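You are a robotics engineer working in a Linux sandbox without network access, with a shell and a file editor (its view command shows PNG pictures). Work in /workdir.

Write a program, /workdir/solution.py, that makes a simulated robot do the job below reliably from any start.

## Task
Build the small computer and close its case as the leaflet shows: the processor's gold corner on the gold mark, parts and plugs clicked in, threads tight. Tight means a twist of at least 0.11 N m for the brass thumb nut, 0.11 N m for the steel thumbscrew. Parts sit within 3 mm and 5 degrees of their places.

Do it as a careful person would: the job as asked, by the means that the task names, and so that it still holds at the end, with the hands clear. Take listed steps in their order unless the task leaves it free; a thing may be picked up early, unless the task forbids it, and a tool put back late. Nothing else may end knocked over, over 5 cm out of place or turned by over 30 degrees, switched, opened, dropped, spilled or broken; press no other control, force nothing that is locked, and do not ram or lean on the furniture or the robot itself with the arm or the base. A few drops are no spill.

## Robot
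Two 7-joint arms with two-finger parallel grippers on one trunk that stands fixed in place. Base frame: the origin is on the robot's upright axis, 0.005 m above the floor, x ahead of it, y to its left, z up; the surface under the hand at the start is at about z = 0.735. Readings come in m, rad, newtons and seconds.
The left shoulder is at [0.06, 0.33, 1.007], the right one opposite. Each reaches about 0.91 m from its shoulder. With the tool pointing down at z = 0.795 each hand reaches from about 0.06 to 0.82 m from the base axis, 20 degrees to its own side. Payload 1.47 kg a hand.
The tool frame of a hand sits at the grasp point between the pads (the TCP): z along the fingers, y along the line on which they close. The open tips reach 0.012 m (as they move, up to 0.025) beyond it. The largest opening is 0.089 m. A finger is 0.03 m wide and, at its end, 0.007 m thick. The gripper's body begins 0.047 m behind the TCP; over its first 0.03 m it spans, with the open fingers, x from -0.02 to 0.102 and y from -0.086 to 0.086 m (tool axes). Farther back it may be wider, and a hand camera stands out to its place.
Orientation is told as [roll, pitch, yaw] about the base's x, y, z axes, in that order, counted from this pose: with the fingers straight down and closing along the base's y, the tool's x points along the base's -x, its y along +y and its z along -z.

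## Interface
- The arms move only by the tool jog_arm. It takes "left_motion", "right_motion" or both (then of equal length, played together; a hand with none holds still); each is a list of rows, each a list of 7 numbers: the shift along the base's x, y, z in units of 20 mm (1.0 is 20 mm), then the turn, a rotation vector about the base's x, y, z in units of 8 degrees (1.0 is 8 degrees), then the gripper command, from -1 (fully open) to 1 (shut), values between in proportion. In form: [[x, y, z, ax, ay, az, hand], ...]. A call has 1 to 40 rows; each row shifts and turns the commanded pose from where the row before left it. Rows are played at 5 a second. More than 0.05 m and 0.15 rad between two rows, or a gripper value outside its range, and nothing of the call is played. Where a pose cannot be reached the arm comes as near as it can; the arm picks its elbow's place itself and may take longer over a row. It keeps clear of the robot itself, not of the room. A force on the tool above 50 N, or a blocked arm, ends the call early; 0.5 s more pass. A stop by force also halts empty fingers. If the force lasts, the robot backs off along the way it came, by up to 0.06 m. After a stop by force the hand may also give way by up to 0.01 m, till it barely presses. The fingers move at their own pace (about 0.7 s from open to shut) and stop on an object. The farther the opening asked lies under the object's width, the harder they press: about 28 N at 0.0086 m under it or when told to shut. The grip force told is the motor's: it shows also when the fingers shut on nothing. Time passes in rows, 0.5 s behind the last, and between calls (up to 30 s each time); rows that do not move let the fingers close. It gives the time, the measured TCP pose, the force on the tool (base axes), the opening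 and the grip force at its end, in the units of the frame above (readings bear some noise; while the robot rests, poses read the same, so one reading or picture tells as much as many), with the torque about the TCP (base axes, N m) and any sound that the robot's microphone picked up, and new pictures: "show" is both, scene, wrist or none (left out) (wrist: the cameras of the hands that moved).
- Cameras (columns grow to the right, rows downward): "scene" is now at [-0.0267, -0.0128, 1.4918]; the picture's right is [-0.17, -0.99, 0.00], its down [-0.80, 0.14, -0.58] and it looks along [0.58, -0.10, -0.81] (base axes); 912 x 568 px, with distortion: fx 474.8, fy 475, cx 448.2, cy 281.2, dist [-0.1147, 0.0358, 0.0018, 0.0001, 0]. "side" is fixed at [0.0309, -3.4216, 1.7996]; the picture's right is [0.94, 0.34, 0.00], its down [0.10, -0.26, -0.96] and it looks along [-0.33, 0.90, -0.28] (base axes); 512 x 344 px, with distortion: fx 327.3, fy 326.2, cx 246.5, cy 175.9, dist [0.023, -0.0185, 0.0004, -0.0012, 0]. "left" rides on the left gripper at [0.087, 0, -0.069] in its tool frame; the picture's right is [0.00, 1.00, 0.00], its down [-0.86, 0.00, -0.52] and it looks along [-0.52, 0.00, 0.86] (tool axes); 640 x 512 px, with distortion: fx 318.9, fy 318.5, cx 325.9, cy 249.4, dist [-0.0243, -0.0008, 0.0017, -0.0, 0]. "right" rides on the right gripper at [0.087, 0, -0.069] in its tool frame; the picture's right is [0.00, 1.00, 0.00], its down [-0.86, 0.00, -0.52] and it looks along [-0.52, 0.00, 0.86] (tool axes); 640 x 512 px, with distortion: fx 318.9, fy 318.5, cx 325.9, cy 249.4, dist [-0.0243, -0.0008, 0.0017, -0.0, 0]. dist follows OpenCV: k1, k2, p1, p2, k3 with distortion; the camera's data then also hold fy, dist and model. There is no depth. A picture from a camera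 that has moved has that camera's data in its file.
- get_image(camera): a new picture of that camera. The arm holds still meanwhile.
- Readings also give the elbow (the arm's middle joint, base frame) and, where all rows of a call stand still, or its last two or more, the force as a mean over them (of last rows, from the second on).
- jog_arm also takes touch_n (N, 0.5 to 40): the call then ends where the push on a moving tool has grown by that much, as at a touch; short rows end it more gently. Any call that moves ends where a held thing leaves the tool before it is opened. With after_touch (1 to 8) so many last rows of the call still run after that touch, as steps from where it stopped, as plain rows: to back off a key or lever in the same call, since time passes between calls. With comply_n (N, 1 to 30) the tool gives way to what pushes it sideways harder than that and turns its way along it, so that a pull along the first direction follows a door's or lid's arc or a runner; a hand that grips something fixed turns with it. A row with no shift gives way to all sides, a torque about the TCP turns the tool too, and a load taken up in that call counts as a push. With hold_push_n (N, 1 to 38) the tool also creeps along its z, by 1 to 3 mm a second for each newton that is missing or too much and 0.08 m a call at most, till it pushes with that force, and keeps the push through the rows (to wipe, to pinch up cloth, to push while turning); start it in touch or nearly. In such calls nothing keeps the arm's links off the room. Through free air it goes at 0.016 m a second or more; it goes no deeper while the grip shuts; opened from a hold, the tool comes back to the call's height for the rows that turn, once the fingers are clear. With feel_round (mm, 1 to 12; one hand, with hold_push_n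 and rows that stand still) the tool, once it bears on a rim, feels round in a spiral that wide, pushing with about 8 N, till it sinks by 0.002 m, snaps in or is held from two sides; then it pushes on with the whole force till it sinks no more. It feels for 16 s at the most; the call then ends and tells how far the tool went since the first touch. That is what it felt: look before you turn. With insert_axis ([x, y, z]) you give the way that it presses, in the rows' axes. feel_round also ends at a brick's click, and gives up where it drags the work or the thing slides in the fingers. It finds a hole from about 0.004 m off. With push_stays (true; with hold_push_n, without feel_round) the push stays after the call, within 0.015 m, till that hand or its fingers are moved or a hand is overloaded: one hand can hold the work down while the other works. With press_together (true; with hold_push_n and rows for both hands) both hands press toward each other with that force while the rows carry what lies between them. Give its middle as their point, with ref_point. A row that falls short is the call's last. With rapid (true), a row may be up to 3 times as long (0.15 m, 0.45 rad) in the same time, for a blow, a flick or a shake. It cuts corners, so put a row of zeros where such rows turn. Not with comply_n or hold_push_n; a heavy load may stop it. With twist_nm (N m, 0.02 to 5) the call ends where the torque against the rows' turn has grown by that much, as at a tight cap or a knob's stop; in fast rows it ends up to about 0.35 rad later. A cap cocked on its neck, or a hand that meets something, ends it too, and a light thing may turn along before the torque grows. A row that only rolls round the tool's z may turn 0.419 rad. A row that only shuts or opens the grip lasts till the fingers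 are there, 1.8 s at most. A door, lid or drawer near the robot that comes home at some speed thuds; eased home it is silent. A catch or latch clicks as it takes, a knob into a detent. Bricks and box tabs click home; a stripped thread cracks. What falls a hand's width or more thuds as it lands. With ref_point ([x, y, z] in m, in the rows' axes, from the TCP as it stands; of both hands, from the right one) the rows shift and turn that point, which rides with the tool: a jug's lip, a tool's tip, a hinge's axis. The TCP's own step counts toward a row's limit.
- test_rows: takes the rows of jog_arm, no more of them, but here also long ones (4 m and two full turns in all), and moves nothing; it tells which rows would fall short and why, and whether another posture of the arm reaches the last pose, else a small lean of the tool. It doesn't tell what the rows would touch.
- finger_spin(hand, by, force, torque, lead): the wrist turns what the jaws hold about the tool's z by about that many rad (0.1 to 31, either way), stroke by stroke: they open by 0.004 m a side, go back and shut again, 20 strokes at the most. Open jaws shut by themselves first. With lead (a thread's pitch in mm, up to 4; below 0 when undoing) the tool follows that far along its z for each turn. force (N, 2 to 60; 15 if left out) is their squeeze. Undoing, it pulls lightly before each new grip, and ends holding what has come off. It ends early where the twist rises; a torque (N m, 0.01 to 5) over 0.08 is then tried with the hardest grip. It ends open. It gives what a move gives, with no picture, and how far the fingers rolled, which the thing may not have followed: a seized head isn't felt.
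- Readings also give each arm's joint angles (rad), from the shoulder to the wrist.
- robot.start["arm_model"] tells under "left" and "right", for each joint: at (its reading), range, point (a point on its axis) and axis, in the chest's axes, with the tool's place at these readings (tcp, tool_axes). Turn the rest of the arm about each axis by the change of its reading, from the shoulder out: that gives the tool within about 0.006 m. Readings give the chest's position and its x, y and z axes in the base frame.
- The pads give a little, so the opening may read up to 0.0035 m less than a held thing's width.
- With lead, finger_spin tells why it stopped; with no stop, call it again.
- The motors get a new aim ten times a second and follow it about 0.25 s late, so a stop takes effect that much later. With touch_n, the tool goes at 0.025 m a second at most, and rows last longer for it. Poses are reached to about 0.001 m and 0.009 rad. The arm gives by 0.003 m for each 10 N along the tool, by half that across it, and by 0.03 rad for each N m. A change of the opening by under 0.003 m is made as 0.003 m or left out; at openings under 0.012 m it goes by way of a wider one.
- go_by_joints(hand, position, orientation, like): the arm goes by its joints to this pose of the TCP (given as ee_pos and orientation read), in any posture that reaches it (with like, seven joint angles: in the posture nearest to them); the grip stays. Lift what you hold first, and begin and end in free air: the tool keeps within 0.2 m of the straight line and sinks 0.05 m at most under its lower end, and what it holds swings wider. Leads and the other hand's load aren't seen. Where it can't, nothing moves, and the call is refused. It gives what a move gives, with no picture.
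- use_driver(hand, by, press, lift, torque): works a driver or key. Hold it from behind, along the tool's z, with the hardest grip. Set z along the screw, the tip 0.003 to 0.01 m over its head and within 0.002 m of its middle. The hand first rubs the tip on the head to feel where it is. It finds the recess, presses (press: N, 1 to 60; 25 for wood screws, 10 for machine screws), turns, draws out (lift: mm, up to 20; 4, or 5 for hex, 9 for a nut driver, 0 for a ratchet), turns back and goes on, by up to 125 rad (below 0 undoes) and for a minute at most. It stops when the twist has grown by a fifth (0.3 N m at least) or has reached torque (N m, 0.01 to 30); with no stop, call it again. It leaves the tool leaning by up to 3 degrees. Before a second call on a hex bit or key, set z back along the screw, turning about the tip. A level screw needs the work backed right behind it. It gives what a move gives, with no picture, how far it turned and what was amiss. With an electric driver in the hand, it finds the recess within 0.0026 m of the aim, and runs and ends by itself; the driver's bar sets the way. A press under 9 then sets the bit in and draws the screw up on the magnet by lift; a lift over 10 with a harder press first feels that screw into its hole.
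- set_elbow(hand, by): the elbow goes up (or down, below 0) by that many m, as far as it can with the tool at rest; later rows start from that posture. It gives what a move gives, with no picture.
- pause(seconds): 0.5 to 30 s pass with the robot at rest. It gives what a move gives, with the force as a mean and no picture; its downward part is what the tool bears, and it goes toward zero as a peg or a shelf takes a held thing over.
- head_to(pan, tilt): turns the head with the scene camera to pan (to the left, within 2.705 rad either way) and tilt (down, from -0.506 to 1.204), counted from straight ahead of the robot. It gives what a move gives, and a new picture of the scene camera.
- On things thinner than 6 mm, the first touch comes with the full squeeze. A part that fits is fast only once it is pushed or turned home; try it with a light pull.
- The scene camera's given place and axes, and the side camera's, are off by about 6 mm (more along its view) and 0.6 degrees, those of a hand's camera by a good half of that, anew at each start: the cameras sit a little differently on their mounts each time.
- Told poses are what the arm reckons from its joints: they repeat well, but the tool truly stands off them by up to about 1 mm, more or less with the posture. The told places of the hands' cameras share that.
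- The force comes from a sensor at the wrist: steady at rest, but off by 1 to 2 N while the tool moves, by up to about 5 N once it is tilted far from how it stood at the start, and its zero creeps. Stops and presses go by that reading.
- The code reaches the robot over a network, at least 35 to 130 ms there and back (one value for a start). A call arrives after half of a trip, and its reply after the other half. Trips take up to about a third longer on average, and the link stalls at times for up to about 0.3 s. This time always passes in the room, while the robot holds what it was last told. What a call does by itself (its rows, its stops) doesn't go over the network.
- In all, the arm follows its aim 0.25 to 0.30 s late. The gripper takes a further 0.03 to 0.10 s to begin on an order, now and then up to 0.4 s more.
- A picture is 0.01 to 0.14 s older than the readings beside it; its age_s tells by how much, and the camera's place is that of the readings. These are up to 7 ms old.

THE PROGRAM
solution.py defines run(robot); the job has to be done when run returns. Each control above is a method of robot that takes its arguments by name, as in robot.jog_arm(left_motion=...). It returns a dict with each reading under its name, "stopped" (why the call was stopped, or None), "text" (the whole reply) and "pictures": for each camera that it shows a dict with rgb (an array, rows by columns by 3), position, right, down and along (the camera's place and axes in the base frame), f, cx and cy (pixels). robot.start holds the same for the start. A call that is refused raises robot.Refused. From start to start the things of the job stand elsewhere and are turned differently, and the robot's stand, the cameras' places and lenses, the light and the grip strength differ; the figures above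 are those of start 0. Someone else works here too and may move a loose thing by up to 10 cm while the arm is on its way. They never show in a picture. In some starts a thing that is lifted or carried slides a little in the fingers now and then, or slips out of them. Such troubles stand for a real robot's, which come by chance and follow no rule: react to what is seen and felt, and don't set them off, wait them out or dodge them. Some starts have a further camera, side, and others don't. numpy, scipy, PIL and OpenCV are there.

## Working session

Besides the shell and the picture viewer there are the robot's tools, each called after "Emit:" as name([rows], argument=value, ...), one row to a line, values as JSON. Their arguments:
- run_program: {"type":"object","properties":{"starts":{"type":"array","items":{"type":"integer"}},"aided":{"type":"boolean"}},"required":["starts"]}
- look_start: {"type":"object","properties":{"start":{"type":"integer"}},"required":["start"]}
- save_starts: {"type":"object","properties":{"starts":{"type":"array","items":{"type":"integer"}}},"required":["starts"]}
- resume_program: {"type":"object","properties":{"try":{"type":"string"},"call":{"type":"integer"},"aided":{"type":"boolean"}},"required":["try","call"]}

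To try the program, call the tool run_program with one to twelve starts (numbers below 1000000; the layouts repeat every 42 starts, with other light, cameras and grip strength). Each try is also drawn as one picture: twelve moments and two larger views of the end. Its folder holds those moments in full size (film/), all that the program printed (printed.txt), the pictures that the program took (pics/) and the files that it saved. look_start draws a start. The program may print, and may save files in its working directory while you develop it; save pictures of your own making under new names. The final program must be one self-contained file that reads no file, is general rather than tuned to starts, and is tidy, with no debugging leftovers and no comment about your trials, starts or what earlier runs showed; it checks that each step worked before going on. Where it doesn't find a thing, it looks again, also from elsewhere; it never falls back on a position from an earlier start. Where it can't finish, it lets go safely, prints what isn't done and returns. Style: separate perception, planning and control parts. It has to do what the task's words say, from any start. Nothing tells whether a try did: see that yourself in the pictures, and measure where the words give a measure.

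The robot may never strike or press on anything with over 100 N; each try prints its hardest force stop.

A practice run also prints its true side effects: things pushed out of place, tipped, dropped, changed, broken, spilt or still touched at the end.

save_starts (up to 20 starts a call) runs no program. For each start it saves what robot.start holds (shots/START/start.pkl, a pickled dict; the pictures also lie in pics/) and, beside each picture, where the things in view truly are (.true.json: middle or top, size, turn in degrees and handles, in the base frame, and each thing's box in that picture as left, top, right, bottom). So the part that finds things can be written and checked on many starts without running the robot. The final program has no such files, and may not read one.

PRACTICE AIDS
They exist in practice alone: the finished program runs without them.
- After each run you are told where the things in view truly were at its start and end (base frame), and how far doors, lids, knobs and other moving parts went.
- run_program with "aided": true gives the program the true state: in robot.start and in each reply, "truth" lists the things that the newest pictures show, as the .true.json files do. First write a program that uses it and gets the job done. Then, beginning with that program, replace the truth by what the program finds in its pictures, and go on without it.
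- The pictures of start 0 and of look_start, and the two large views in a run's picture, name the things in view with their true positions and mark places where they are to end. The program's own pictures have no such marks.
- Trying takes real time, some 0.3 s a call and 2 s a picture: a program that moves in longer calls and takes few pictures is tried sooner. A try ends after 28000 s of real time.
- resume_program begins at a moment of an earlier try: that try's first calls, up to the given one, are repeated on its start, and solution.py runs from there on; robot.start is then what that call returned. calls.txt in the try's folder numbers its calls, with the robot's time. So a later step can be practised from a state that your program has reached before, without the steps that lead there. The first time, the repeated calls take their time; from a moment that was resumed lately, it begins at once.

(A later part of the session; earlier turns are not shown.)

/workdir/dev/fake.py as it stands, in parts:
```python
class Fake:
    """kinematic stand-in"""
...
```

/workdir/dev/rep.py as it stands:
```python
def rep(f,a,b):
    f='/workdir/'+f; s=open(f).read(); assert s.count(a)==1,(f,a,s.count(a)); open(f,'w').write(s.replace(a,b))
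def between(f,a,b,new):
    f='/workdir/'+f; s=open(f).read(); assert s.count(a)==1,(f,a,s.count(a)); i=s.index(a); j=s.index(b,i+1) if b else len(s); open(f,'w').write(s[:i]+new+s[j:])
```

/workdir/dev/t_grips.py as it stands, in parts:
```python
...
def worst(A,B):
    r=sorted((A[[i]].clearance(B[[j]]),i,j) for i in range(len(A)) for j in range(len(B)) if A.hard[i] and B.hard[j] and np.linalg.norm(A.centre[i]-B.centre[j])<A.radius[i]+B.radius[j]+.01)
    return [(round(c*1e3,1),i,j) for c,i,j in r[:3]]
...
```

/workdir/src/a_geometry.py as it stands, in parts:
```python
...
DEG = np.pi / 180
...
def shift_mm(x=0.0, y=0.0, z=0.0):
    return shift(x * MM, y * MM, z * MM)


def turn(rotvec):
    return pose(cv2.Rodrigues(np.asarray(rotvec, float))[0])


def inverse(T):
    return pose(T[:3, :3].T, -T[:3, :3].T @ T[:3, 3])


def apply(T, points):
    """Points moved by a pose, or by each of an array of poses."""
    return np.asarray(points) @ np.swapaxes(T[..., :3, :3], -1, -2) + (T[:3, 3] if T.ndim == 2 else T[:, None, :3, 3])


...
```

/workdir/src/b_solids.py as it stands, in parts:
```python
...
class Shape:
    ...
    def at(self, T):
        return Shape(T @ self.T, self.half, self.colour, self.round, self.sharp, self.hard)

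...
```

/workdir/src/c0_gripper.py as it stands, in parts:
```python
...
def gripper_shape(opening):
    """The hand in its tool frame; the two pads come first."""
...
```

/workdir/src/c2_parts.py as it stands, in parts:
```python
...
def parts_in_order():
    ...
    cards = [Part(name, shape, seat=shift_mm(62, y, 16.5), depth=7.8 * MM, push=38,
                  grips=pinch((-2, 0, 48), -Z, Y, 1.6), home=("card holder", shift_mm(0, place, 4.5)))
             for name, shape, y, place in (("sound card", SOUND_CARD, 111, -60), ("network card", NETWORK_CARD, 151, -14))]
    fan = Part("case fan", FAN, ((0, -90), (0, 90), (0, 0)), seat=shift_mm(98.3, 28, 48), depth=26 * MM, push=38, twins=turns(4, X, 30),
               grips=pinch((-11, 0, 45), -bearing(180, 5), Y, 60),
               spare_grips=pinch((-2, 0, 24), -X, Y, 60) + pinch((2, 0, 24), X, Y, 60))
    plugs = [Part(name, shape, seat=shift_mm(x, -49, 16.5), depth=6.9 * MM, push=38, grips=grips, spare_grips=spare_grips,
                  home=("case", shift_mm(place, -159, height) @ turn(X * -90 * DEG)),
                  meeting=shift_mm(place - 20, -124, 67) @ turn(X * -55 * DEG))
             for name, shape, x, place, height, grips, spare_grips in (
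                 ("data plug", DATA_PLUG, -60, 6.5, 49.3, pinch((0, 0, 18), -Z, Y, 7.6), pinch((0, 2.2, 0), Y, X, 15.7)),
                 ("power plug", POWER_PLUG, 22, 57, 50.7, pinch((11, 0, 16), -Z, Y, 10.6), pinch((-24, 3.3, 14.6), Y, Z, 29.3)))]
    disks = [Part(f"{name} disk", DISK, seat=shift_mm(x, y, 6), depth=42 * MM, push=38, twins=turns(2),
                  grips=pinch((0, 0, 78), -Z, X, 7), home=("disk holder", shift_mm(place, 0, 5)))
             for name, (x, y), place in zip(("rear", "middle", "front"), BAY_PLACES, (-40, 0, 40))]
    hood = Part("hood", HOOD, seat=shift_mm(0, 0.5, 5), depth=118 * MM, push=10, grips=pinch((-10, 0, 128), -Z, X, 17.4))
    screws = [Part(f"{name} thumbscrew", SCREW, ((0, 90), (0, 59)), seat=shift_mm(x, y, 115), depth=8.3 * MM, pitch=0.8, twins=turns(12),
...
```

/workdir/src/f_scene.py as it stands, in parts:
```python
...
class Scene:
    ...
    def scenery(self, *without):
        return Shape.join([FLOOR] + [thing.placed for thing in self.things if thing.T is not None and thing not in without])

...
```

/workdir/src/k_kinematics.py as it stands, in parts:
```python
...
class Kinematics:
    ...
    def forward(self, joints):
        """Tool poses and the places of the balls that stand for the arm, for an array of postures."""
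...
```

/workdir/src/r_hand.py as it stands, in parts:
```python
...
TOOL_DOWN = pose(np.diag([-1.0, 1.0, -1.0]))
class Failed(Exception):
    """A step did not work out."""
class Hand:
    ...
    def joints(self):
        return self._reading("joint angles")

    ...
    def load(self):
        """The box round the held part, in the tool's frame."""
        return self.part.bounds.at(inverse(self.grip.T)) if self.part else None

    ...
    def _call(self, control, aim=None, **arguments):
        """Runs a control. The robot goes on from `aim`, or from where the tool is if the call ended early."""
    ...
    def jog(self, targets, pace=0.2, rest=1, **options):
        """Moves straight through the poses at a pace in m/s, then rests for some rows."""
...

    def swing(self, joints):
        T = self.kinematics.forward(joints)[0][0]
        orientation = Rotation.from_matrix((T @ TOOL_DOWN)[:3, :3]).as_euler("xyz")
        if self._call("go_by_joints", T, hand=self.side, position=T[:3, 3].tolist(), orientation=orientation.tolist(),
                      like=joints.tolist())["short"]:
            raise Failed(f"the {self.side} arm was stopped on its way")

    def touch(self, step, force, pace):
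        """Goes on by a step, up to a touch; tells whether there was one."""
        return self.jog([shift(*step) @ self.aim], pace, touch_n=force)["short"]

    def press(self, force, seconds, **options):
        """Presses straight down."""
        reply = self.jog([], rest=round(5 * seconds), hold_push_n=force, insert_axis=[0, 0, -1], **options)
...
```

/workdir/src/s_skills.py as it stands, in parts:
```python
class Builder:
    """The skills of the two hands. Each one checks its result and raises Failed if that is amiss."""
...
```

```bash
cd /workdir && cat src/s_skills.py; for f in dev/exp.py dev/devlog.py dev/fake.py dev/t_dry.py dev/dry.sh dev/show.sh dev/t_grips.py dev/fits.py dev/rep.py build.sh; do echo "## $f"; cat $f; done
```

```text
class Builder:
    """The skills of the two hands. Each one checks its result and raises Failed if that is amiss."""

    def __init__(self, robot):
        readings = dict(robot.start)
        self.hands = [Hand(robot, side, readings) for side in ("left", "right")]
        self.scene = Scene(parts_in_order())
        self.planner = Planner(self.scene, self.hands)

    def look(self, hand):
        return hand.look(self.planner.partner(hand))

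    def rise(self, hand):
        """Lifts a hand straight up until it is clear of everything."""
        clear = self.planner.reach(hand).above(hand.aim)
        if gap(clear, hand.aim)[0] > 0:
            hand.glide(clear, rest=0)

    def go(self, hand, *poses):
        """Brings a hand to the first pose from above, in a posture that suits the later ones too."""
        self.rise(hand)
        route, partner = self.planner.route(hand, poses), self.planner.partner(hand)
        if route is None and not partner.part and not self.is_parked(partner):
            self.park(partner)
            route = self.planner.route(hand, poses)
        if route is None:
            raise Failed(f"the {hand.side} arm has no free way")
        for joints in route:
            hand.swing(joints)
        if gap(hand.aim, poses[0])[0] > 0.003:
            hand.glide(poses[0])

    def carry(self, hand, goal, then):
        """Takes the held part to a goal, from where the tool will go on to another pose."""
        way = self.planner.carrying(hand.part, hand.part.T, goal)
        if not way:
            return self.go(hand, goal @ hand.grip.T, then)
        self.park(self.planner.partner(hand))
        hand.glide(*(T @ hand.grip.T for T in way), pace=0.08)

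    def is_parked(self, hand):
        return gap(hand.T, self.planner.parking(hand))[0] < 0.03

    def park(self, hand):
        if not self.is_parked(hand):
            self.rise(hand)
            for joints in self.planner.route(hand, [self.planner.parking(hand)]) or ():
                hand.swing(joints)

    def view_from(self, hand, poses):
        """A view from the first of some tool poses that the hand gets to, in a list that is empty if it gets to none."""
        for T in poses:
            self.go(hand, T)
            return [self.look(hand)]
        return []

    def view_from_above(self, hand, target, distance):
        sights = [(bearing(180, tilt), distance + further, [bearing(side)])
                  for further in (0, 0.06) for tilt in (0, 15, 30) for side in (0, -50, 50)]
        return self.view_from(hand, self.planner.viewpoints(hand, target, sights))

    def view_bench(self, hand, distance=0.45):
        """Views of the hand's half of the bench."""
        self.park(self.planner.partner(hand))
        self.rise(hand)
        hand.set_opening(0)
        inner, outer = (0.1, 0.4) if hand.side == "left" else (-0.16, -0.42)
        return [view for x, y in ((-0.17, outer), (0.14, outer), (0.19, inner), (-0.17, inner))
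                for view in self.view_from_above(hand, apply(self.scene.case.T, (x, y, 0)), distance)]

    def view_case(self, hand):
        """Views of the case from all sides."""
        yaw, side, views = yaw_of(self.scene.case.T) / DEG, 1 if hand.side == "left" else -1, []
        for azimuth, tilt, toward in ((180, 30, 60), (90, 30, 0), (0, 15, 0), (-90, 15, -90), (150, 30, -135)):
            sights = [(bearing(yaw + side * azimuth, tilt * share), distance, [bearing(yaw + side * toward * share)])
                      for share in (1, 0.6) for distance in (0.27, 0.31, 0.35, 0.39)]
            views += self.view_from(hand, self.planner.viewpoints(hand, apply(self.scene.case.T, (0, 0.02, 0.02)), sights))
        return views

    def survey(self):
        """Finds the case, calibrates both cameras on it and finds everything else."""
        left, scene = self.hands[0], self.scene
        self.park(self.hands[1])
        left.set_opening(0)
        if not any(scene.find_case(self.view_from_above(left, np.array((x, y, BENCH_HEIGHT)), 0.45))
                   for x, y in ((0.52, 0.05), (0.6, -0.05), (0.42, 0), (0.55, 0.15))):
            raise Failed("the case was not found")
        bench_views, case_views = [], []
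        for hand in self.hands:
            bench_views += self.view_bench(hand)
            case_views += self.view_case(hand)
        if not scene.calibrate(case_views + bench_views):
            raise Failed("the cameras could not be calibrated")
        views = bench_views + case_views
        if not scene.find_fixtures(views):
            views += [view for hand in self.hands for view in self.view_bench(hand, 0.55)]
            if not scene.find_fixtures(views):
                raise Failed("the hood or a holder was not found")
        for part in sorted(scene.parts, key=lambda part: -np.prod(part.bounds.half)):
            if part.T is None:
                scene.find_loose(part, views)

    def search(self, part):
        """Looks for a part that is not where it was thought to be: round that place, then all over the bench."""
        nearest, old = self.hands[int(part.T[1, 3] < 0)], apply(part.T, part.middle)
        views = [view for y in (-0.07, 0.07) for view in self.view_from_above(nearest, old + (-0.04, y, 0), 0.33)]
        self.scene.find_loose(part, views)
        if part.T is None:
            self.scene.find_loose(part, [view for hand in self.hands for view in self.view_bench(hand)])
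        if part.T is None:
            raise Failed("it was not found")

    def grasp(self, stance, part):
        """Goes in along the fingers, shuts them and checks that they hold the part."""
        hand, T = stance.hand, stance.tool(part.T)
        hand.glide(T @ shift(z=-0.022), rest=0)
        if hand.touch(T[:3, 2] * 0.022, 6, 0.02) and gap(hand.T, T)[0] > 0.003:
            hand.glide(hand.aim @ shift(z=-0.03))
            raise Failed("the fingers met something")
        hand.set_opening(0)
        if not -0.005 < hand.width - stance.grip.width < 0.002:
            hand.set_opening(stance.opening)
            hand.glide(hand.aim @ shift(z=-0.03))
            raise Failed("the fingers missed it")
        centred = twist_between(T, hand.T) * (1, 0, 1, 0, 1, 0)
        hand.part, hand.grip = part, Grip(twisted(stance.grip.T, centred), stance.grip.width)

    def pick(self, part, costs):
        """Picks a part up after a close look; tells the stance that it was taken in."""
        for _ in range(4):
            stance, planned = self.planner.picking(part, costs), part.T
            if stance is None:
                raise Failed("the fingers have no room to take it")
            hand, T = stance.hand, stance.tool(part.T)
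            log("  pick", hand.side, (*part.grips, *part.spare_grips).index(stance.grip), "cost %.2f open %.1f" % (stance.cost, stance.opening * 1e3), pp(T))  #DEV
            self.rise(hand)
            hand.set_opening(stance.opening)
            self.go(hand, T @ shift(z=-APPROACH), T, *stance.later)
            if not self.scene.follow(part, [self.look(hand)], (1.5, 1.5, 0.5), (0.5, 0.5, 1.5)):
                self.search(part)
            elif np.all(np.less(gap(planned, part.T), (0.004, 0.15))):
                self.grasp(stance, part)
                hand.glide(shift(z=0.01 if stance.later else 0.03) @ hand.aim, pace=0.05)
                return stance
        raise Failed("it could not be told where it lies")

    def see_held(self, hand, views):
        """Finds how the part sits in the fingers."""
        if not self.scene.follow(hand.part, views, (1, 0.6, 1), (0.7, 2, 0.7), hand.T @ shift(z=0.015)):
            raise Failed("it is not in the fingers")
        hand.grip = Grip(inverse(hand.part.T) @ hand.T, hand.grip.width)

    def hand_over(self, giver, costs):
        """Passes the held part to the other hand; tells the stance that it was taken in."""
        part, taker = giver.part, self.planner.partner(giver)
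        self.see_held(giver, [self.look(giver)])
        takings = sorted(self.planner.takings(part, giver, giver.grip, costs), key=lambda taking: taking.cost)[:6]
        meetings = [(*self.planner.meeting(giver, taking), taking) for taking in takings]
        meeting, cost, taking = min(meetings, key=lambda option: option[1] + option[2].cost, default=(None, np.inf, None))
        if not np.isfinite(cost):
            raise Failed("the other hand cannot take it over")
        log("  hand over", (*part.grips, *part.spare_grips).index(taking.grip), "cost %.2f + %.2f" % (taking.cost, cost), pp(meeting @ giver.grip.T), pp(taking.tool(meeting)))  #DEV
        self.carry(giver, meeting, meeting @ giver.grip.T @ shift(z=-APPROACH))
        self.rise(taker)
        taker.set_opening(taking.opening)
        self.go(taker, taking.tool(part.T) @ shift(z=-2 * APPROACH))
        taker.glide(taking.tool(part.T) @ shift(z=-0.035))
        if not self.scene.follow(part, [self.look(taker)], 1.2, 1.5):
            raise Failed("it was not seen between the hands")
        self.grasp(taking, part)
        giver.let_go(min(giver.grip.width + GIVING_SLACK, WIDEST))
        giver.glide(giver.aim @ shift(z=-2 * APPROACH))
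        return taking

    def line_up(self, hand, seat, height):
        """Brings the held part over its seat, as both cameras see it."""
        part, watcher = hand.part, self.planner.partner(hand)
        self.rise(watcher)
        watcher.set_opening(0)
        watched = self.view_from(watcher, self.planner.watching(hand))
        for _ in range(3):
            self.see_held(hand, [view for view in map(self.scene.anchored, [self.look(hand), *watched]) if view])
            error = twist_between(seat, part.T)
            log("  over seat", tw(seat, part.T))  #DEV
            if np.hypot(*error[:2]) < 0.003 and np.linalg.norm(error[3:5]) < 3 * DEG:
                break
            hand.glide(shift(z=part.depth + HOVER) @ seat @ hand.grip.T)
            watched = [self.look(watcher)]
        hand.glide(shift(z=height) @ seat @ hand.grip.T, pace=0.02)

    def put_in(self, hand):
        """Sets the held part into its seat and fastens it there."""
        part = hand.part
        stance = self.planner.seating(part, hand, hand.grip)
        if stance is None:
            raise Failed("the fingers have no room at its seat")
        seat = self.scene.case.T @ part.seat @ stance.twin
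        log("  seat", "cost %.2f open %.1f" % (stance.cost, stance.opening * 1e3), pp(seat @ hand.grip.T))  #DEV
        self.carry(hand, shift(z=part.depth + HOVER) @ seat, seat @ hand.grip.T)
        self.line_up(hand, seat, part.depth + 0.002)
        hand.touch(-Z * (part.depth + 0.005), 3, 0.006)
        log("  touched", tw(seat, part.T))  #DEV
        if part.pitch:
            hand.press(4, 1)
            log("  pressed", tw(seat, part.T))  #DEV
            for _ in range(2):
                reply = hand.spin(31, lead=part.pitch, torque=0.16)
                log("  spun", tw(seat, part.T), reply["text"])  #DEV
        else:
            reply = hand.press(part.push, 2)
            log("  pressed", tw(seat, part.T))  #DEV
            hand.press(1, 1)
        hand.let_go(stance.opening)
        hand.glide(shift(z=0.04) @ hand.aim)
        self.scene.follow(part, [view for view in (self.scene.anchored(self.look(each)) for each in self.hands) if view], 1.2, 1.5)
        log("  RESULT", part.name, tw(seat, part.T))  #DEV
        self.park(self.planner.partner(hand))

    def install(self, part):
        costs = self.planner.costs_to_seat(part)
        stance = self.pick(part, costs)
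        while stance.grip not in part.grips or not self.planner.seating(part, stance.hand, stance.hand.grip):
            stance = self.hand_over(stance.hand, costs)
        self.put_in(stance.hand)
## dev/exp.py
ONLY=[]
def run(robot):
    B=Builder(robot)
    B.survey()
    pickle.dump(({h.side:h.mount for h in B.hands},B.scene.case.T),open('cal.pkl','wb')); pickle.dump([t.T for t in B.scene.things],open('found.pkl','wb'))
    log('survey cpu',time.process_time())
    for part in B.scene.parts:
        if ONLY and not any(o in part.name for o in ONLY): continue
        TAG[0]=part.name.replace(' ','-'); log('PART',part.name,'cpu %.0f'%time.process_time())
        try: B.install(part)
        except Exception as e:
            log('FAILED',part.name,e if isinstance(e,Failed) else traceback.format_exc()); print('FAILED',part.name,e)
            if any(h.part for h in B.hands): return
## dev/devlog.py
import pickle, time, traceback, os
cv2.setNumThreads(1)
LOG=open('log.txt','w')
np.set_printoptions(precision=2,suppress=True,linewidth=200,legacy='1.25')
def log(*a): print(*a,file=LOG,flush=True)
NCALL=[0]; TAG=['survey']
PLAIN=('time','stopped','text','pictures','short','truth','chest position','chest axes','head pan, tilt')
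def pp(T): return np.r_[T[:3,3]*1e3,Rotation.from_matrix(T[:3,:3]).as_euler('xyz',degrees=True)].round(1)
def tw(A,B): return (twist_between(A,B)*np.repeat((1e3,1/DEG),3)).round(2)
def log_call(hand,control,aim,arguments,reply):
    NCALL[0]+=1
    extra={k:v for k,v in reply.items() if k not in PLAIN and not k.startswith(('left_','right_')) and 'joints allow' not in k}
    opts={k:v for k,v in arguments.items() if k not in('hand','position','orientation','like','insert_axis') and 'motion' not in k}
    log('      #%d t=%.1f'%(NCALL[0],reply['time']),hand.side[0].upper(),control[:3],opts or '','p',(hand.T[:3,3]*1e3).round(1),'err',None if aim is None else ((hand.T-aim)[:3,3]*1e3).round(1),'F',hand.force.round(1),'w %.1f'%(hand.width*1e3),(reply['stopped'] or '').replace('the force on the tool changed by as much as was asked','TOUCH').split('; the commanded')[0],extra or '')
def save_view(v,hand):
    NCALL[0]+=1; v.n=NCALL[0]
    pickle.dump(dict(rgb=v.rgb,told=v.told,K=v.K,dist=v.dist,tool=hand.T,width=hand.width,side=hand.side,q=hand.joints,tag=TAG[0],blinds=[getattr(v.blinds,n) for n in Shape.FIELDS]),open('v_%03d_%s_%s.pkl'%(NCALL[0],hand.side,TAG[0]),'wb'))
def note_fit(scene,part,fit,views):
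    if views: pickle.dump(dict(part=part.name,guess=part.T,T=fit.T,views=[(v.n,v.T) for v in views],things=[t.T for t in scene.things]),open('f_%03d_%s.pkl'%(NCALL[0],TAG[0]),'wb'))
## dev/fake.py
class Fake:
    """kinematic stand-in"""
    class Refused(Exception): pass
    def __init__(s,i):
        s.start=pickle.load(open(f'/workdir/shots/{i}/start.pkl','rb')); s.d=dict(s.start,stopped=None); s.d.pop('arm_model'); s.H={k:Hand(s,k,s.d) for k in('left','right')}
    def go_by_joints(s,hand,position,orientation,like): s.d.update({hand+'_ee_pos':position,hand+'_orientation':orientation,hand+'_joint angles':like}); s.d['time']+=2.5; return dict(s.d)
    def jog_arm(s,**k):
        for side,h in s.H.items():
            T=h.T
            for r in k.get(side+'_motion',[]):
                T=pose((turn(np.array(r[3:6])*8*DEG)@T)[:3,:3],T[:3,3]+np.array(r[:3])*.02); s.d[side+'_width']=max((1-r[6])*WIDEST/2,s.w if 'touch' in s.last else 0); s.d['time']+=.2
            if side+'_motion' in k:
                Q=h.kinematics.postures(T); q=Q[np.abs(Q-h.joints).max(1).argmin()]
                s.go_by_joints(side,T[:3,3],Rotation.from_matrix((T@TOOL_DOWN)[:3,:3]).as_euler('xyz'),q); s.d['time']-=2
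        s.last=str(k.keys()); return dict(s.d)
    last=''; w=0
    def finger_spin(s,**k): return dict(s.d,text='')
    def get_image(s,camera): return s.d
def dry(i,run,only=()):
    global save_view
    save_view=lambda *a:None
    R=Fake(i); B=Builder(R); S=B.scene; F=pickle.load(open(f'/workdir/runs/{run}/found.pkl','rb'))
    def fc(v): S.case.T=F[0]; S.bench.T=F[1]; S.leaflet.T=F[0]@shift(.18,.33); return True
    def ff(v):
        log('views',len(v))
        for t,T in zip(S.things,F): t.T=T
        return True
    S.find_case=fc; S.calibrate=lambda v:True; S.find_fixtures=ff; S.find_loose=lambda *a:None; S.follow=lambda *a,**k:True; S.anchored=lambda v,*a:v
    g=B.grasp
    def grasp(st,p,*a): R.w=st.grip.width; return g(st,p,*a)
    B.grasp=grasp
    B.survey()
    for p in S.parts:
        t=time.time(); log('PART',p.name)
        try:
            if not only or any(o in p.name for o in only): B.install(p)
        except Exception as e: log('FAILED',p.name,e if isinstance(e,Failed) else traceback.format_exc())
        for h in B.hands: h.part=None
        p.T=S.case.T@p.seat; p.seated=True; log('  cpu %.1f'%(time.time()-t))
    log('calls',NCALL[0],'time',R.d['time'])
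## dev/t_dry.py
exec(open('/workdir/dev/lab.py').read()); exec(open('/workdir/dev/fake.py').read())
RUNS={int(r.split('start')[1].split('/')[0]):r.split('/')[1] for r in sorted(glob.glob('runs/*/found.pkl'))}
for i in [int(a) for a in sys.argv[1:] if a.isdigit()]: print('== start',i); dry(i,RUNS[i],[a for a in sys.argv[1:] if not a.isdigit()])
## dev/dry.sh
#!/bin/bash
cd /workdir; export OMP_NUM_THREADS=1 OPENBLAS_NUM_THREADS=1
python3 dev/t_dry.py "$@" 2>&1 | tee /tmp/dry_$1.out | grep -vE "^      #|over seat|touched|pressed|spun|RESULT" | sed 's/\[[^]]*\]//g' | tr -d '\n' | sed 's/PART/\n/g; s/== /\n==/g; s/  */ /g' | grep -E "==|pick|FAILED" | cut -c1-${W:-190}
## dev/show.sh
#!/bin/bash
# show.sh run [from-pattern] [to-pattern]: compact log
sed -n "/^PART.*$2/,/^PART.*${3:-zzzz}/p" /workdir/runs/$1/log.txt | sed 's/  */ /g; s/\[ /[/g; s/ \]/]/g' | grep -vE "^ (anchor|spots|swept)|^ #[0-9]+ t=[0-9.]+ [LR] (go_|jog) p .* w [0-9.]+ *$" | sed "s/ p \[[^]]*\] err \(\[[^]]*\]\|None\)//; s/ t=[0-9.]*//; s/stopped in row [0-9]* ([a-z]* hand): //" | cut -c1-${W:-200}
## dev/t_grips.py
exec(open('/workdir/dev/lab.py').read())
def worst(A,B):
    r=sorted((A[[i]].clearance(B[[j]]),i,j) for i in range(len(A)) for j in range(len(B)) if A.hard[i] and B.hard[j] and np.linalg.norm(A.centre[i]-B.centre[j])<A.radius[i]+B.radius[j]+.01)
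    return [(round(c*1e3,1),i,j) for c,i,j in r[:3]]
if sys.argv[0].endswith('t_grips.py'):
  for p in parts_in_order():
    if any(a in p.name for a in sys.argv[1:]):
        G=[*p.grips,*p.spare_grips]
        for i,g in enumerate(G):
            d={}
            for new,twin,o,room in second_grips(p,g): d.setdefault(G.index(new),[]).append(round(room*1e3))
            print(p.name,i,{k:(len(v),max(v)) for k,v in d.items()})
## dev/fits.py
# usage: fits.py run n1 n2 ... [size=..] [cols=..] ; overlays of noted fits
exec(open('/workdir/dev/lab.py').read())
def load_fit(run,n):
    d=pickle.load(open(glob.glob(f'/workdir/runs/{run}/f_{int(n):03d}_*.pkl')[0],'rb')); S=Scene(parts_in_order())
    for t,T in zip(S.things,d['things']): t.T=T
    p=[p for p in S.parts if p.name==d['part']][0]; V=[]
    for k,T in d['views']:
        v=load_view(glob.glob(f'/workdir/runs/{run}/v_{k:03d}_*.pkl')[0]); v.told=T; V.append(v)
    return S,p,V,d
if __name__=='__main__' and sys.argv[0].endswith('fits.py'):
    o=dict(size=300,cols=4,pad=25,dots=1); o.update({a.split('=')[0]:int(a.split('=')[1]) for a in sys.argv if '=' in a}); ims=[]
    for a in sys.argv[1:]:
        if 'start' in a: run=a
        elif '=' not in a:
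          for n in ([a] if a.isdigit() else sorted(int(os.path.basename(f).split('_')[1]) for f in glob.glob(f'/workdir/runs/{run}/f_*{a}*.pkl'))):
            S,p,V,d=load_fit(run,n)
            for v in V:
                px=v.project(p.bounds.at(d['T']).corners()); lo=np.maximum(px.min(0)-o['pad'],0).astype(int); hi=np.minimum(px.max(0)+o['pad'],(640,512)).astype(int)
                ims.append(overlay(v,p.shape.at(d['T']),S.scenery(p),crop=(*lo,*hi),size=o['size'],dots=o['dots']))
    mont(ims,o['cols'],1)
## dev/rep.py
def rep(f,a,b):
    f='/workdir/'+f; s=open(f).read(); assert s.count(a)==1,(f,a,s.count(a)); open(f,'w').write(s.replace(a,b))
def between(f,a,b,new):
    f='/workdir/'+f; s=open(f).read(); assert s.count(a)==1,(f,a,s.count(a)); i=s.index(a); j=s.index(b,i+1) if b else len(s); open(f,'w').write(s[:i]+new+s[j:])
## build.sh
#!/bin/bash
# usage: build.sh [dev-main.py] ; FINAL=1 strips #DEV lines
cd /workdir
python3 - "$@" <<'P'
import sys,glob,os
parts=[open(f).read().rstrip('\n') for f in sorted(glob.glob('src/*.py'))]
if os.environ.get('FINAL'):
    text='\n'.join(l for l in '\n\n\n'.join(parts).split('\n') if not l.endswith('#DEV'))+'\n'
else:
    text='\n\n\n'.join(parts+[open(f).read() for f in ['dev/devlog.py']+sys.argv[1:]])
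open('solution.py','w').write(text); compile(text,'solution.py','exec')
P
```

```bash
cd /workdir && ls runs; tail -25 runs/010_start0/log.txt | cut -c1-330; cat dev/lab.py
```

```text
002_start8
003_start0
004_start0
004_start1
004_start2
005_start0
006_start0
006_start2
006_start5
006_start9
007_start9
008_start1
008_start10
008_start11
008_start3
008_start4
008_start6
008_start7
008_start8
009_start0
010_start0
      #89 t=181.9 R go_  p [552.5  46.6 928.3] err [ 0.3  0.2 -0.4] F [-0.2  1.3  1.3] w 67.2  
      #90 t=183.2 R jog  p [551.   99.4 875.3] err [-0.7 -0.1 -0.4] F [-0.1  1.3  1.4] w 67.2  
    follow rear thumb nut near 0.70 far 0.75 c 0.42 n 56 moved [ 0.21 -0.53 -0.44  0.04 -0.15 -0.27]
      #92 t=184.1 R jog  p [552.1 108.2 865.9] err [ 0.5  0.1 -0.1] F [-0.1  1.3  1.3] w 67.2  
      #93 t=186.2 R jog {'touch_n': 6} p [552.1 124.  850.5] err [0.6 0.3 0. ] F [-0.3  1.3  1.3] w 67.2  
      #94 t=188.0 R jog  p [551.7 123.8 850.6] err [0.2 0.1 0.1] F [-0.8  0.9  1.4] w 48.8  
      #95 t=189.0 L jog  p [546.9 161.5 859.1] err [ 0.4  0.1 -0. ] F [-0.2  0.4  0.3] w 19.6  
      #96 t=190.5 L jog  p [547.3 239.5 936.6] err [ 0.3  0.3 -0.3] F [-0.1  0.5  0.1] w 19.6  
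    follow rear thumb nut near 0.58 far 0.69 c 0.63 n 105 moved [-0.06  0.58 -0.71 -3.56  0.46 -2.62]
  hand over 3 cost 5.82 + 1.29 [ 533.6   18.8  919.5  125.9   62.6 -112.3] [ 512.    48.7  908.8 -106.5  -18.5 -139.5]
      #98 t=200.1 R go_  p [ 505.    13.3 1070.6] err [ 0.2 -0.4  0.5] F [0.2 1.4 0.5] w 48.8  
      #99 t=201.8 R go_  p [534.2  18.1 919.3] err [ 0.6 -0.7 -0.2] F [-1.   1.   2.9] w 48.8  
      #100 t=202.9 L jog  p [547.1 239.6 936.8] err [ 0.1  0.4 -0.1] F [-0.1  0.3  0.2] w 25.6  
      #101 t=205.2 L go_  p [603.7 382.2 996.7] err [0.2 0.1 0.5] F [ 0.  -0.1 -0.1] w 25.6  
      #102 t=207.9 L go_  p [451.7 134.1 938.4] err [ 0.2 -0.4 -0.1] F [0.4 0.3 0.2] w 25.6  
      #103 t=209.2 L jog  p [493.2  74.8 918.5] err [ 0.1 -0.7  0.4] F [0.1 0.6 0.3] w 25.6  
    follow rear thumb nut near 0.76 far 0.83 c 0.65 n 79 moved [ 0.68  2.52 -0.75  0.04  0.46  0.76]
      #105 t=210.3 L jog  p [500.3  67.  914. ] err [-0.3 -0.5 -0. ] F [-0.1  0.4  0.1] w 25.6  
      #106 t=212.3 L jog {'touch_n': 6} p [512.5  50.3 907.8] err [-0.5 -0.1 -0.2] F [0.  0.4 0.3] w 25.6  
      #107 t=213.6 L jog  p [513.5  50.3 908.1] err [ 0.5 -0.1  0.1] F [0.6 0.7 0.6] w 8.5  
      #108 t=214.6 R jog  p [533.5  18.6 919.2] err [-0.1 -0.2 -0.3] F [-1.3  1.1  2.9] w 61.2  
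      #109 t=216.2 R jog  p [593.9 -69.  949.4] err [-0.3 -0.9  0.2] F [-1.   1.3  2.8] w 61.2  
    follow rear thumb nut near 0.79 far 0.79 c 0.36 n 74 moved [-0.22  0.61  0.8  -0.04  5.4   0.36]
  hand over 8 cost 9.62 + 0.74 [536.7 156.1 838.7 135.    0.6  35.2] [557.7 134.2 838.7 167.9 -43.7 142.7]
FAILED rear thumb nut the robot refused a move: it found no way there; nothing moved
import glob,os,sys,pickle,time
os.makedirs('/tmp/t',exist_ok=True); os.chdir('/tmp/t')
for _f in sorted(glob.glob('/workdir/src/*.py'))+['/workdir/dev/devlog.py']: exec(compile(open(_f).read(),_f,'exec'))
os.chdir('/workdir'); sys.path.insert(0,'/workdir/dev')
from tools import mont
np.set_printoptions(precision=2,suppress=True,linewidth=200,legacy='1.25')
log=print
def load_view(f,mounts=None):
    d=pickle.load(open(f,'rb')); v=View.__new__(View); v.__dict__.update(d); v.blinds=Shape(*d['blinds']); v.mount=np.eye(4) if mounts is None else mounts[v.side]; v.name=os.path.basename(f)[2:-4]; v.n=int(v.name.split('_')[0]); return v
def load_run(run,mounts=None,pat='*'):
    return sorted((load_view(f,mounts) for f in glob.glob(f'/workdir/runs/{run}/v_{pat}.pkl')),key=lambda v:v.n)
def gam(im,g=0.7): return (255*(im/255.)**g).astype(np.uint8)
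def upright(v,im):
    d=v.T[2,:2] if v.T[2,2]>-0.95 else v.T[0,:2]
    if abs(d[1])>abs(d[0]): return np.ascontiguousarray(im if d[1]<0 else im[::-1,::-1])
    return np.ascontiguousarray(np.rot90(im,1 if d[0]>0 else -1))
def onz(v,uv,z):
    n=cv2.undistortPoints(np.array(uv,float).reshape(-1,1,2),v.K,v.dist).reshape(-1,2); r=np.c_[n,np.ones(len(n))]@v.T[:3,:3].T
    return v.eye+r*((z-v.eye[2])/r[:,2])[:,None]
def overlay(v,S,scenery,scale=3,g=0.7,crop=None,pad=8,size=None,dots=True):
    e=Edges(v,S,scenery,2.5)
    if not len(e.points): crop=crop or (0,0,640,512)
    x0,y0,x1,y1=crop or (*np.maximum(e.pixels.min(0)-pad,0).astype(int),*(e.pixels.max(0)+pad).astype(int))
    if size: scale=size/max(x1-x0,y1-y0)
    im=cv2.resize(gam(v.rgb[y0:y1,x0:x1,::-1],g),None,fx=scale,fy=scale,interpolation=cv2.INTER_CUBIC)
    if len(e.points) and dots:
        pl,st=peaks(e.response(3)); ok=(st*(abs(pl)<0.8)).max(1)>0.4
        for q,o in zip((e.pixels-(x0,y0)+.5)*scale-.5,ok): cv2.circle(im,tuple((q*8).astype(int)),7 if scale>1.5 else 3,(255,255,0) if o else (255,0,255),-1,cv2.LINE_8,3)
    return upright(v,im)
```

```bash
cd /workdir && cat > /tmp/t1.py <<'E'
exec(open('/workdir/dev/t_grips.py').read()); exec(open('/workdir/dev/fake.py').read())
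R=Fake(1); B=Builder(R); S=B.scene; F=pickle.load(open('/workdir/runs/008_start1/found.pkl','rb'))
for t,T in zip(S.things,F): t.T=T
for p in S.parts:
    if 'plug' in p.name:
        names=[t.name for t in S.things if t is not p for _ in range(len(t.shape))]; names=['floor']+names
        sc=S.scenery(p)
        for gi,g in enumerate((*p.grips,*p.spare_grips)):
          for nm,P in (('seat',S.case.T@p.seat),('meet',S.case.T@p.meeting),('home',p.T)):
            if (nm=='seat')and gi>1 or nm=='home' and gi<2: continue
            T=P@g.T
            for sl in (0,.005,.008):
                w=worst(gripper_shape(g.width+sl).at(T),sc)
                print(p.name,gi,nm,sl,'z',T[2,2].round(2),[(c,i,names[j],(apply(inverse(S.case.T),sc.centre[j])*1e3).round().astype(int).tolist()) for c,i,j in w[:2]])
    p.T=S.case.T@p.seat
E
python3 /tmp/t1.py
```

```text
data plug 0 seat 0 z -1.0 [(6.8, 2, 'right memory module', [-3, -22, 38]), (7.2, 2, 'case', [-70, -22, 28])]
data plug 0 seat 0.005 z -1.0 [(4.3, 2, 'right memory module', [-3, -22, 38]), (7.0, 2, 'right memory module', [-3, -22, 32])]
data plug 0 seat 0.008 z -1.0 [(2.8, 2, 'right memory module', [-3, -22, 38]), (5.5, 2, 'right memory module', [-3, -22, 32])]
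data plug 0 meet 0 z -0.57 [(15.6, 6, 'right memory module', [-3, -22, 38]), (18.1, 6, 'right memory module', [-3, -22, 32])]
data plug 0 meet 0.005 z -0.57 [(14.1, 6, 'right memory module', [-3, -22, 38]), (16.6, 6, 'right memory module', [-3, -22, 32])]
data plug 0 meet 0.008 z -0.57 [(13.3, 6, 'right memory module', [-3, -22, 38]), (15.6, 2, 'case', [-27, -123, 26])]
data plug 1 seat 0 z -1.0 [(6.8, 3, 'right memory module', [-3, -22, 38]), (7.2, 3, 'case', [-70, -22, 28])]
data plug 1 seat 0.005 z -1.0 [(4.3, 3, 'right memory module', [-3, -22, 38]), (7.0, 3, 'right memory module', [-3, -22, 32])]
data plug 1 seat 0.008 z -1.0 [(2.8, 3, 'right memory module', [-3, -22, 38]), (5.5, 3, 'right memory module', [-3, -22, 32])]
data plug 1 meet 0 z -0.57 [(15.3, 13, 'case', [116, 1, 64]), (15.6, 7, 'right memory module', [-3, -22, 38])]
data plug 1 meet 0.005 z -0.57 [(14.1, 7, 'right memory module', [-3, -22, 38]), (15.3, 13, 'case', [116, 1, 64])]
data plug 1 meet 0.008 z -0.57 [(13.3, 7, 'right memory module', [-3, -22, 38]), (15.3, 13, 'case', [116, 1, 64])]
data plug 2 meet 0 z -0.82 [(8.3, 1, 'case', [-27, -123, 26]), (8.3, 1, 'case', [-37, -123, 26])]
data plug 2 meet 0.005 z -0.82 [(8.3, 1, 'case', [-27, -123, 26]), (8.3, 1, 'case', [-37, -123, 26])]
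data plug 2 meet 0.008 z -0.82 [(8.4, 1, 'case', [-27, -123, 26]), (8.4, 1, 'case', [-37, -123, 26])]
data plug 2 home 0 z -1.0 [(1.8, 0, 'case', [53, -123, 25]), (1.8, 1, 'case', [53, -123, 25])]
data plug 2 home 0.005 z -1.0 [(1.1, 2, 'power plug', [57, -141, 51]), (1.8, 1, 'case', [53, -123, 25])]
data plug 2 home 0.008 z -1.0 [(-0.4, 2, 'power plug', [57, -141, 51]), (0.6, 2, 'power plug', [57, -155, 51])]
data plug 3 meet 0 z -0.82 [(-38.3, 13, 'hood', [-90, -396, 59]), (-22.0, 14, 'hood', [-90, -396, 59])]
data plug 3 meet 0.005 z -0.82 [(-38.3, 13, 'hood', [-90, -396, 59]), (-22.0, 14, 'hood', [-90, -396, 59])]
data plug 3 meet 0.008 z -0.82 [(-38.3, 13, 'hood', [-90, -396, 59]), (-22.0, 14, 'hood', [-90, -396, 59])]
data plug 3 home 0 z -1.0 [(1.8, 1, 'case', [53, -123, 25]), (1.8, 0, 'case', [53, -123, 25])]
data plug 3 home 0.005 z -1.0 [(1.1, 3, 'power plug', [57, -141, 51]), (1.8, 0, 'case', [53, -123, 25])]
data plug 3 home 0.008 z -1.0 [(-0.4, 3, 'power plug', [57, -141, 51]), (0.6, 3, 'power plug', [57, -155, 51])]
power plug 0 seat 0 z -1.0 [(5.3, 2, 'right memory module', [-3, -22, 38]), (7.4, 1, 'case', [53, -75, 15])]
power plug 0 seat 0.005 z -1.0 [(2.8, 2, 'right memory module', [-3, -22, 38]), (5.5, 2, 'right memory module', [-3, -22, 32])]
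power plug 0 seat 0.008 z -1.0 [(1.3, 2, 'right memory module', [-3, -22, 38]), (4.0, 2, 'right memory module', [-3, -22, 32])]
power plug 0 meet 0 z -0.57 [(-1.2, 11, 'case fan', [98, 28, 78]), (11.9, 10, 'case', [84, 28, 60])]
power plug 0 meet 0.005 z -0.57 [(-1.2, 11, 'case fan', [98, 28, 78]), (11.9, 10, 'case', [84, 28, 60])]
power plug 0 meet 0.008 z -0.57 [(-1.2, 11, 'case fan', [98, 28, 78]), (11.4, 6, 'right memory module', [-3, -22, 38])]
power plug 1 seat 0 z -1.0 [(5.3, 3, 'right memory module', [-3, -22, 38]), (5.9, 13, 'case', [116, 1, 64])]
power plug 1 seat 0.005 z -1.0 [(2.8, 3, 'right memory module', [-3, -22, 38]), (5.5, 3, 'right memory module', [-3, -22, 32])]
power plug 1 seat 0.008 z -1.0 [(1.3, 3, 'right memory module', [-3, -22, 38]), (4.0, 3, 'right memory module', [-3, -22, 32])]
power plug 1 meet 0 z -0.57 [(-1.2, 11, 'case fan', [98, 28, 78]), (5.6, 13, 'case', [116, 1, 64])]
power plug 1 meet 0.005 z -0.57 [(-1.2, 11, 'case fan', [98, 28, 78]), (5.6, 13, 'case', [116, 1, 64])]
power plug 1 meet 0.008 z -0.57 [(-1.2, 11, 'case fan', [98, 28, 78]), (5.6, 13, 'case', [116, 1, 64])]
power plug 2 meet 0 z -0.82 [(9.2, 11, 'hood', [-90, -396, 59]), (11.0, 7, 'hood', [-90, -396, 59])]
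power plug 2 meet 0.005 z -0.82 [(9.0, 7, 'hood', [-90, -396, 59]), (9.2, 11, 'hood', [-90, -396, 59])]
power plug 2 meet 0.008 z -0.82 [(7.7, 7, 'hood', [-90, -396, 59]), (9.2, 11, 'hood', [-90, -396, 59])]
power plug 2 home 0 z -1.0 [(2.1, 1, 'case', [53, -123, 25]), (2.1, 0, 'case', [53, -123, 25])]
power plug 2 home 0.005 z -1.0 [(2.4, 1, 'case', [53, -123, 25]), (2.4, 0, 'case', [53, -123, 25])]
power plug 2 home 0.008 z -1.0 [(2.7, 1, 'case', [53, -123, 25]), (2.7, 0, 'case', [53, -123, 25])]
power plug 3 meet 0 z -0.82 [(9.2, 11, 'hood', [-90, -396, 59]), (11.0, 6, 'hood', [-90, -396, 59])]
power plug 3 meet 0.005 z -0.82 [(9.0, 6, 'hood', [-90, -396, 59]), (9.2, 11, 'hood', [-90, -396, 59])]
power plug 3 meet 0.008 z -0.82 [(7.7, 6, 'hood', [-90, -396, 59]), (9.2, 11, 'hood', [-90, -396, 59])]
power plug 3 home 0 z -1.0 [(2.1, 0, 'case', [53, -123, 25]), (2.1, 1, 'case', [53, -123, 25])]
power plug 3 home 0.005 z -1.0 [(2.4, 0, 'case', [53, -123, 25]), (2.4, 1, 'case', [53, -123, 25])]
power plug 3 home 0.008 z -1.0 [(2.7, 0, 'case', [53, -123, 25]), (2.7, 1, 'case', [53, -123, 25])]
```

View /workdir/start0/pics/000_right.png

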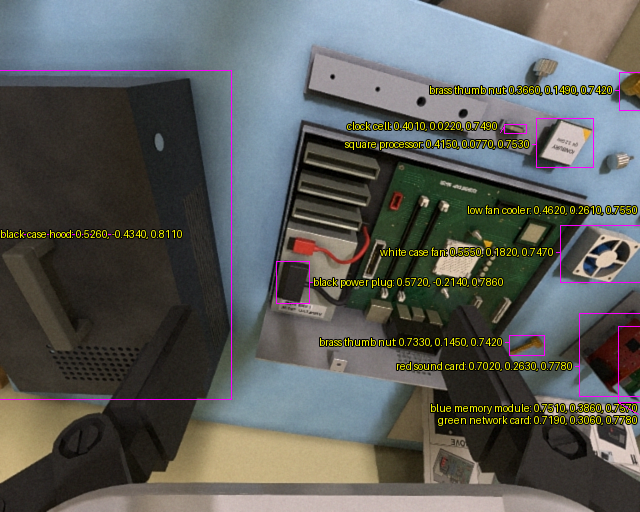

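```bash
cd /workdir && python3 - <<'E'
exec(open('dev/rep.py').read())
rep('src/c2_parts.py','meeting=shift_mm(place - 20, -124, 67) @ turn(X * -55 * DEG))','meeting=shift_mm(0.6 * place - 18, -120, 69) @ turn(X * -55 * DEG))')
between('src/r_hand.py','    def swing(self, joints):','    def touch(','''    def swing(self, joints):
        """Goes to a posture by the joints; if the robot finds no way for that, the tool is led along the same path."""
        path = self.kinematics.forward(np.linspace(self.joints, joints, 13))[0]
        orientation = Rotation.from_matrix((path[-1] @ TOOL_DOWN)[:3, :3]).as_euler("xyz")
        try:
            reply = self._call("go_by_joints", path[-1], hand=self.side, position=path[-1, :3, 3].tolist(),
                               orientation=orientation.tolist(), like=joints.tolist())
        except Failed:
            reply = self.jog(path[1:], pace=0.1)
        if reply["short"]:
            raise Failed(f"the {self.side} arm was stopped on its way")

''')
E
W=400 dev/dry.sh 0 1 4 plug hood screw
```

```text
==start 0views 18
 data plugFAILED data plug the fingers have no room to take it cpu 0.3
 power plug pick right 2 cost 5.93 open 47.5 hand over 0 cost 5.02 + 0.00 seat cost 1.39 open 16.2 cpu 4.0
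 hood pick right 0 cost 0.77 open 35.6 FAILED hood the right arm has no free way cpu 2.8
 left thumbscrew pick left 7 cost 3.43 open 36.2 FAILED left thumbscrew the left arm has no free way cpu 6.6
 right thumbscrew pick left 6 cost 4.16 open 36.2 FAILED right thumbscrew the left arm has no free way cpu 6.5calls 67 time 126.30000000000027
==start 1views 18
 data plug pick right 2 cost 8.00 open 19.7 hand over 1 cost 4.24 + 0.00 seat cost 0.64 open 16.0 cpu 3.6
 power plug pick right 2 cost 6.09 open 47.5 hand over 0 cost 5.06 + 0.00 seat cost 1.40 open 16.2 cpu 1.5
 hood pick right 0 cost 1.03 open 35.6 FAILED hood the right arm has no free way cpu 2.2
 left thumbscrew pick left 7 cost 3.17 open 36.2 FAILED left thumbscrew the left arm has no free way cpu 6.9
 right thumbscrew pick left 7 cost 3.16 open 36.2 FAILED right thumbscrew the left arm has no free way cpu 5.8calls 161 time 163.39999999999952
==start 4views 18
 data plug pick right 2 cost 7.84 open 19.7 hand over 1 cost 4.67 + 0.00 seat cost 0.65 open 16.0 cpu 2.4
 power plug pick right 3 cost 6.06 open 47.5 hand over 0 cost 5.33 + 0.00 seat cost 1.39 open 16.2 cpu 5.3
 hood pick right 1 cost 2.19 open 35.6 seat cost 0.16 open 35.6 cpu 2.2
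 left thumbscrewFAILED left thumbscrew the fingers have no room to take it cpu 4.4
 right thumbscrewFAILED right thumbscrew the fingers have no room to take it cpu 3.8calls 274 time 226.69999999999723
```

```bash
cd /workdir && sed -n '/PART power plug/,/PART left thumb/p' /tmp/dry_0.out | head -50 | cut -c1-150 | sed 's/err.*w / w /'
```

```text
PART power plug
  pick right 2 cost 5.93 open 47.5 [ 548.5 -208.3  806.5 -180.    -0.   166.3]
      #29 t=67.1 R jog  p [ 458.6 -122.7  978.8]  w 47.5  
      #30 t=69.6 R go_  p [ 548.8 -198.9 1070.7]  w 47.5  
      #31 t=72.1 R go_  p [ 548.5 -208.3  871.5]  w 47.5  
      #32 t=73.0 R jog  p [ 548.5 -208.3  861.5]  w 47.5  
      #33 t=73.7 R jog  p [ 548.5 -208.3  828.5]  w 47.5  
      #34 t=75.6 R jog {'touch_n': 6} p [ 548.5 -208.3  806.5]  w 47.5  
      #35 t=76.3 R jog  p [ 548.5 -208.3  806.5]  w 29.3  
      #36 t=77.4 R jog  p [ 548.5 -208.3  816.5]  w 0.0  
  hand over 0 cost 5.02 + 0.00 [ 514.5 -175.3  829.3  145.    -0.   166.3] [ 556.5 -150.6  826.8 -125.    -0.   166.3]
      #37 t=79.3 R jog  p [ 514.5 -175.3  829.3]  w 0.0  
      #38 t=80.0 L jog  p [ 400.  340. 1130.]  w 28.6  
      #39 t=82.5 L go_  p [577.9 -63.  899.9]  w 28.6  
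      #40 t=83.4 L jog  p [577.9 -63.  889.9]  w 28.6  
      #41 t=84.5 L jog  p [ 563.3 -122.7  846.9]  w 28.6  
      #42 t=85.2 L jog  p [ 560.8 -133.1  839.4]  w 28.6  
      #43 t=87.1 L jog {'touch_n': 6} p [ 556.5 -150.6  826.8]  w 28.6  
      #44 t=87.8 L jog  p [ 556.5 -150.6  826.8]  w 10.6  
      #45 t=88.5 R jog  p [ 514.5 -175.3  829.3]  w 41.3  
      #46 t=89.8 R jog  p [ 499.6 -236.6  919.4]  w 41.3  
  seat cost 1.39 open 16.2 [ 571.  -115.6  791.8 -180.    -0.   166.3]
      #47 t=90.5 R jog  p [ 499.6 -236.6  929.4]  w 41.3  
      #48 t=93.0 R go_  p [ 499.7 -236.7  999.3]  w 41.3  
      #49 t=95.5 R go_  p [ 727.9 -348.5 1183.1]  w 41.3  
      #50 t=98.0 R go_  p [ 400. -430. 1130.]  w 41.3  
      #51 t=100.3 L jog  p [ 571.  -115.6  806.7]  w 0.0  
      #52 t=101.0 R jog  p [ 400. -430. 1130.]  w 0.0  
      #53 t=103.5 R go_  p [ 423.2 -165.6 1026.4]  w 0.0  
      #54 t=106.0 R go_  p [ 423.3 -165.6  866.4]  w 0.0  
  over seat [-0.  -0.  14.9 -0.   0.   0. ]
      #55 t=107.1 L jog  p [ 571.  -115.6  800.7]  w 0.0  
      #56 t=109.8 L jog {'touch_n': 3} p [ 571.  -115.6  788.8]  w 0.0  
  touched [ 0.  0. -3. -0.  0.  0.]
      #57 t=112.3 L jog {'hold_push_n': 38} p [ 571.  -115.6  788.8]  w 10.6  
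  pressed [ 0.  0. -3. -0.  0.  0.]
      #58 t=113.8 L jog {'hold_push_n': 1} p [ 571.  -115.6  788.8]  w 0.0  
      #59 t=114.5 L jog  p [ 571.  -115.6  788.8]  w 16.2  
      #60 t=115.6 L jog  p [ 571.  -115.6  828.8]  w 16.2  
  RESULT power plug [ 0.  0. -3. -0.  0.  0.]
      #61 t=118.1 R go_  p [ 423.2 -165.6 1026.4]  w 0.0  
      #62 t=120.6 R go_  p [ 453.4 -433.1 1290.9]  w 0.0  
      #63 t=123.1 R go_  p [ 400. -430. 1130.]  w 0.0  
  cpu 4.0
PART rear disk
  cpu 0.0
PART middle disk
  cpu 0.0
PART front disk
  cpu 0.0
```

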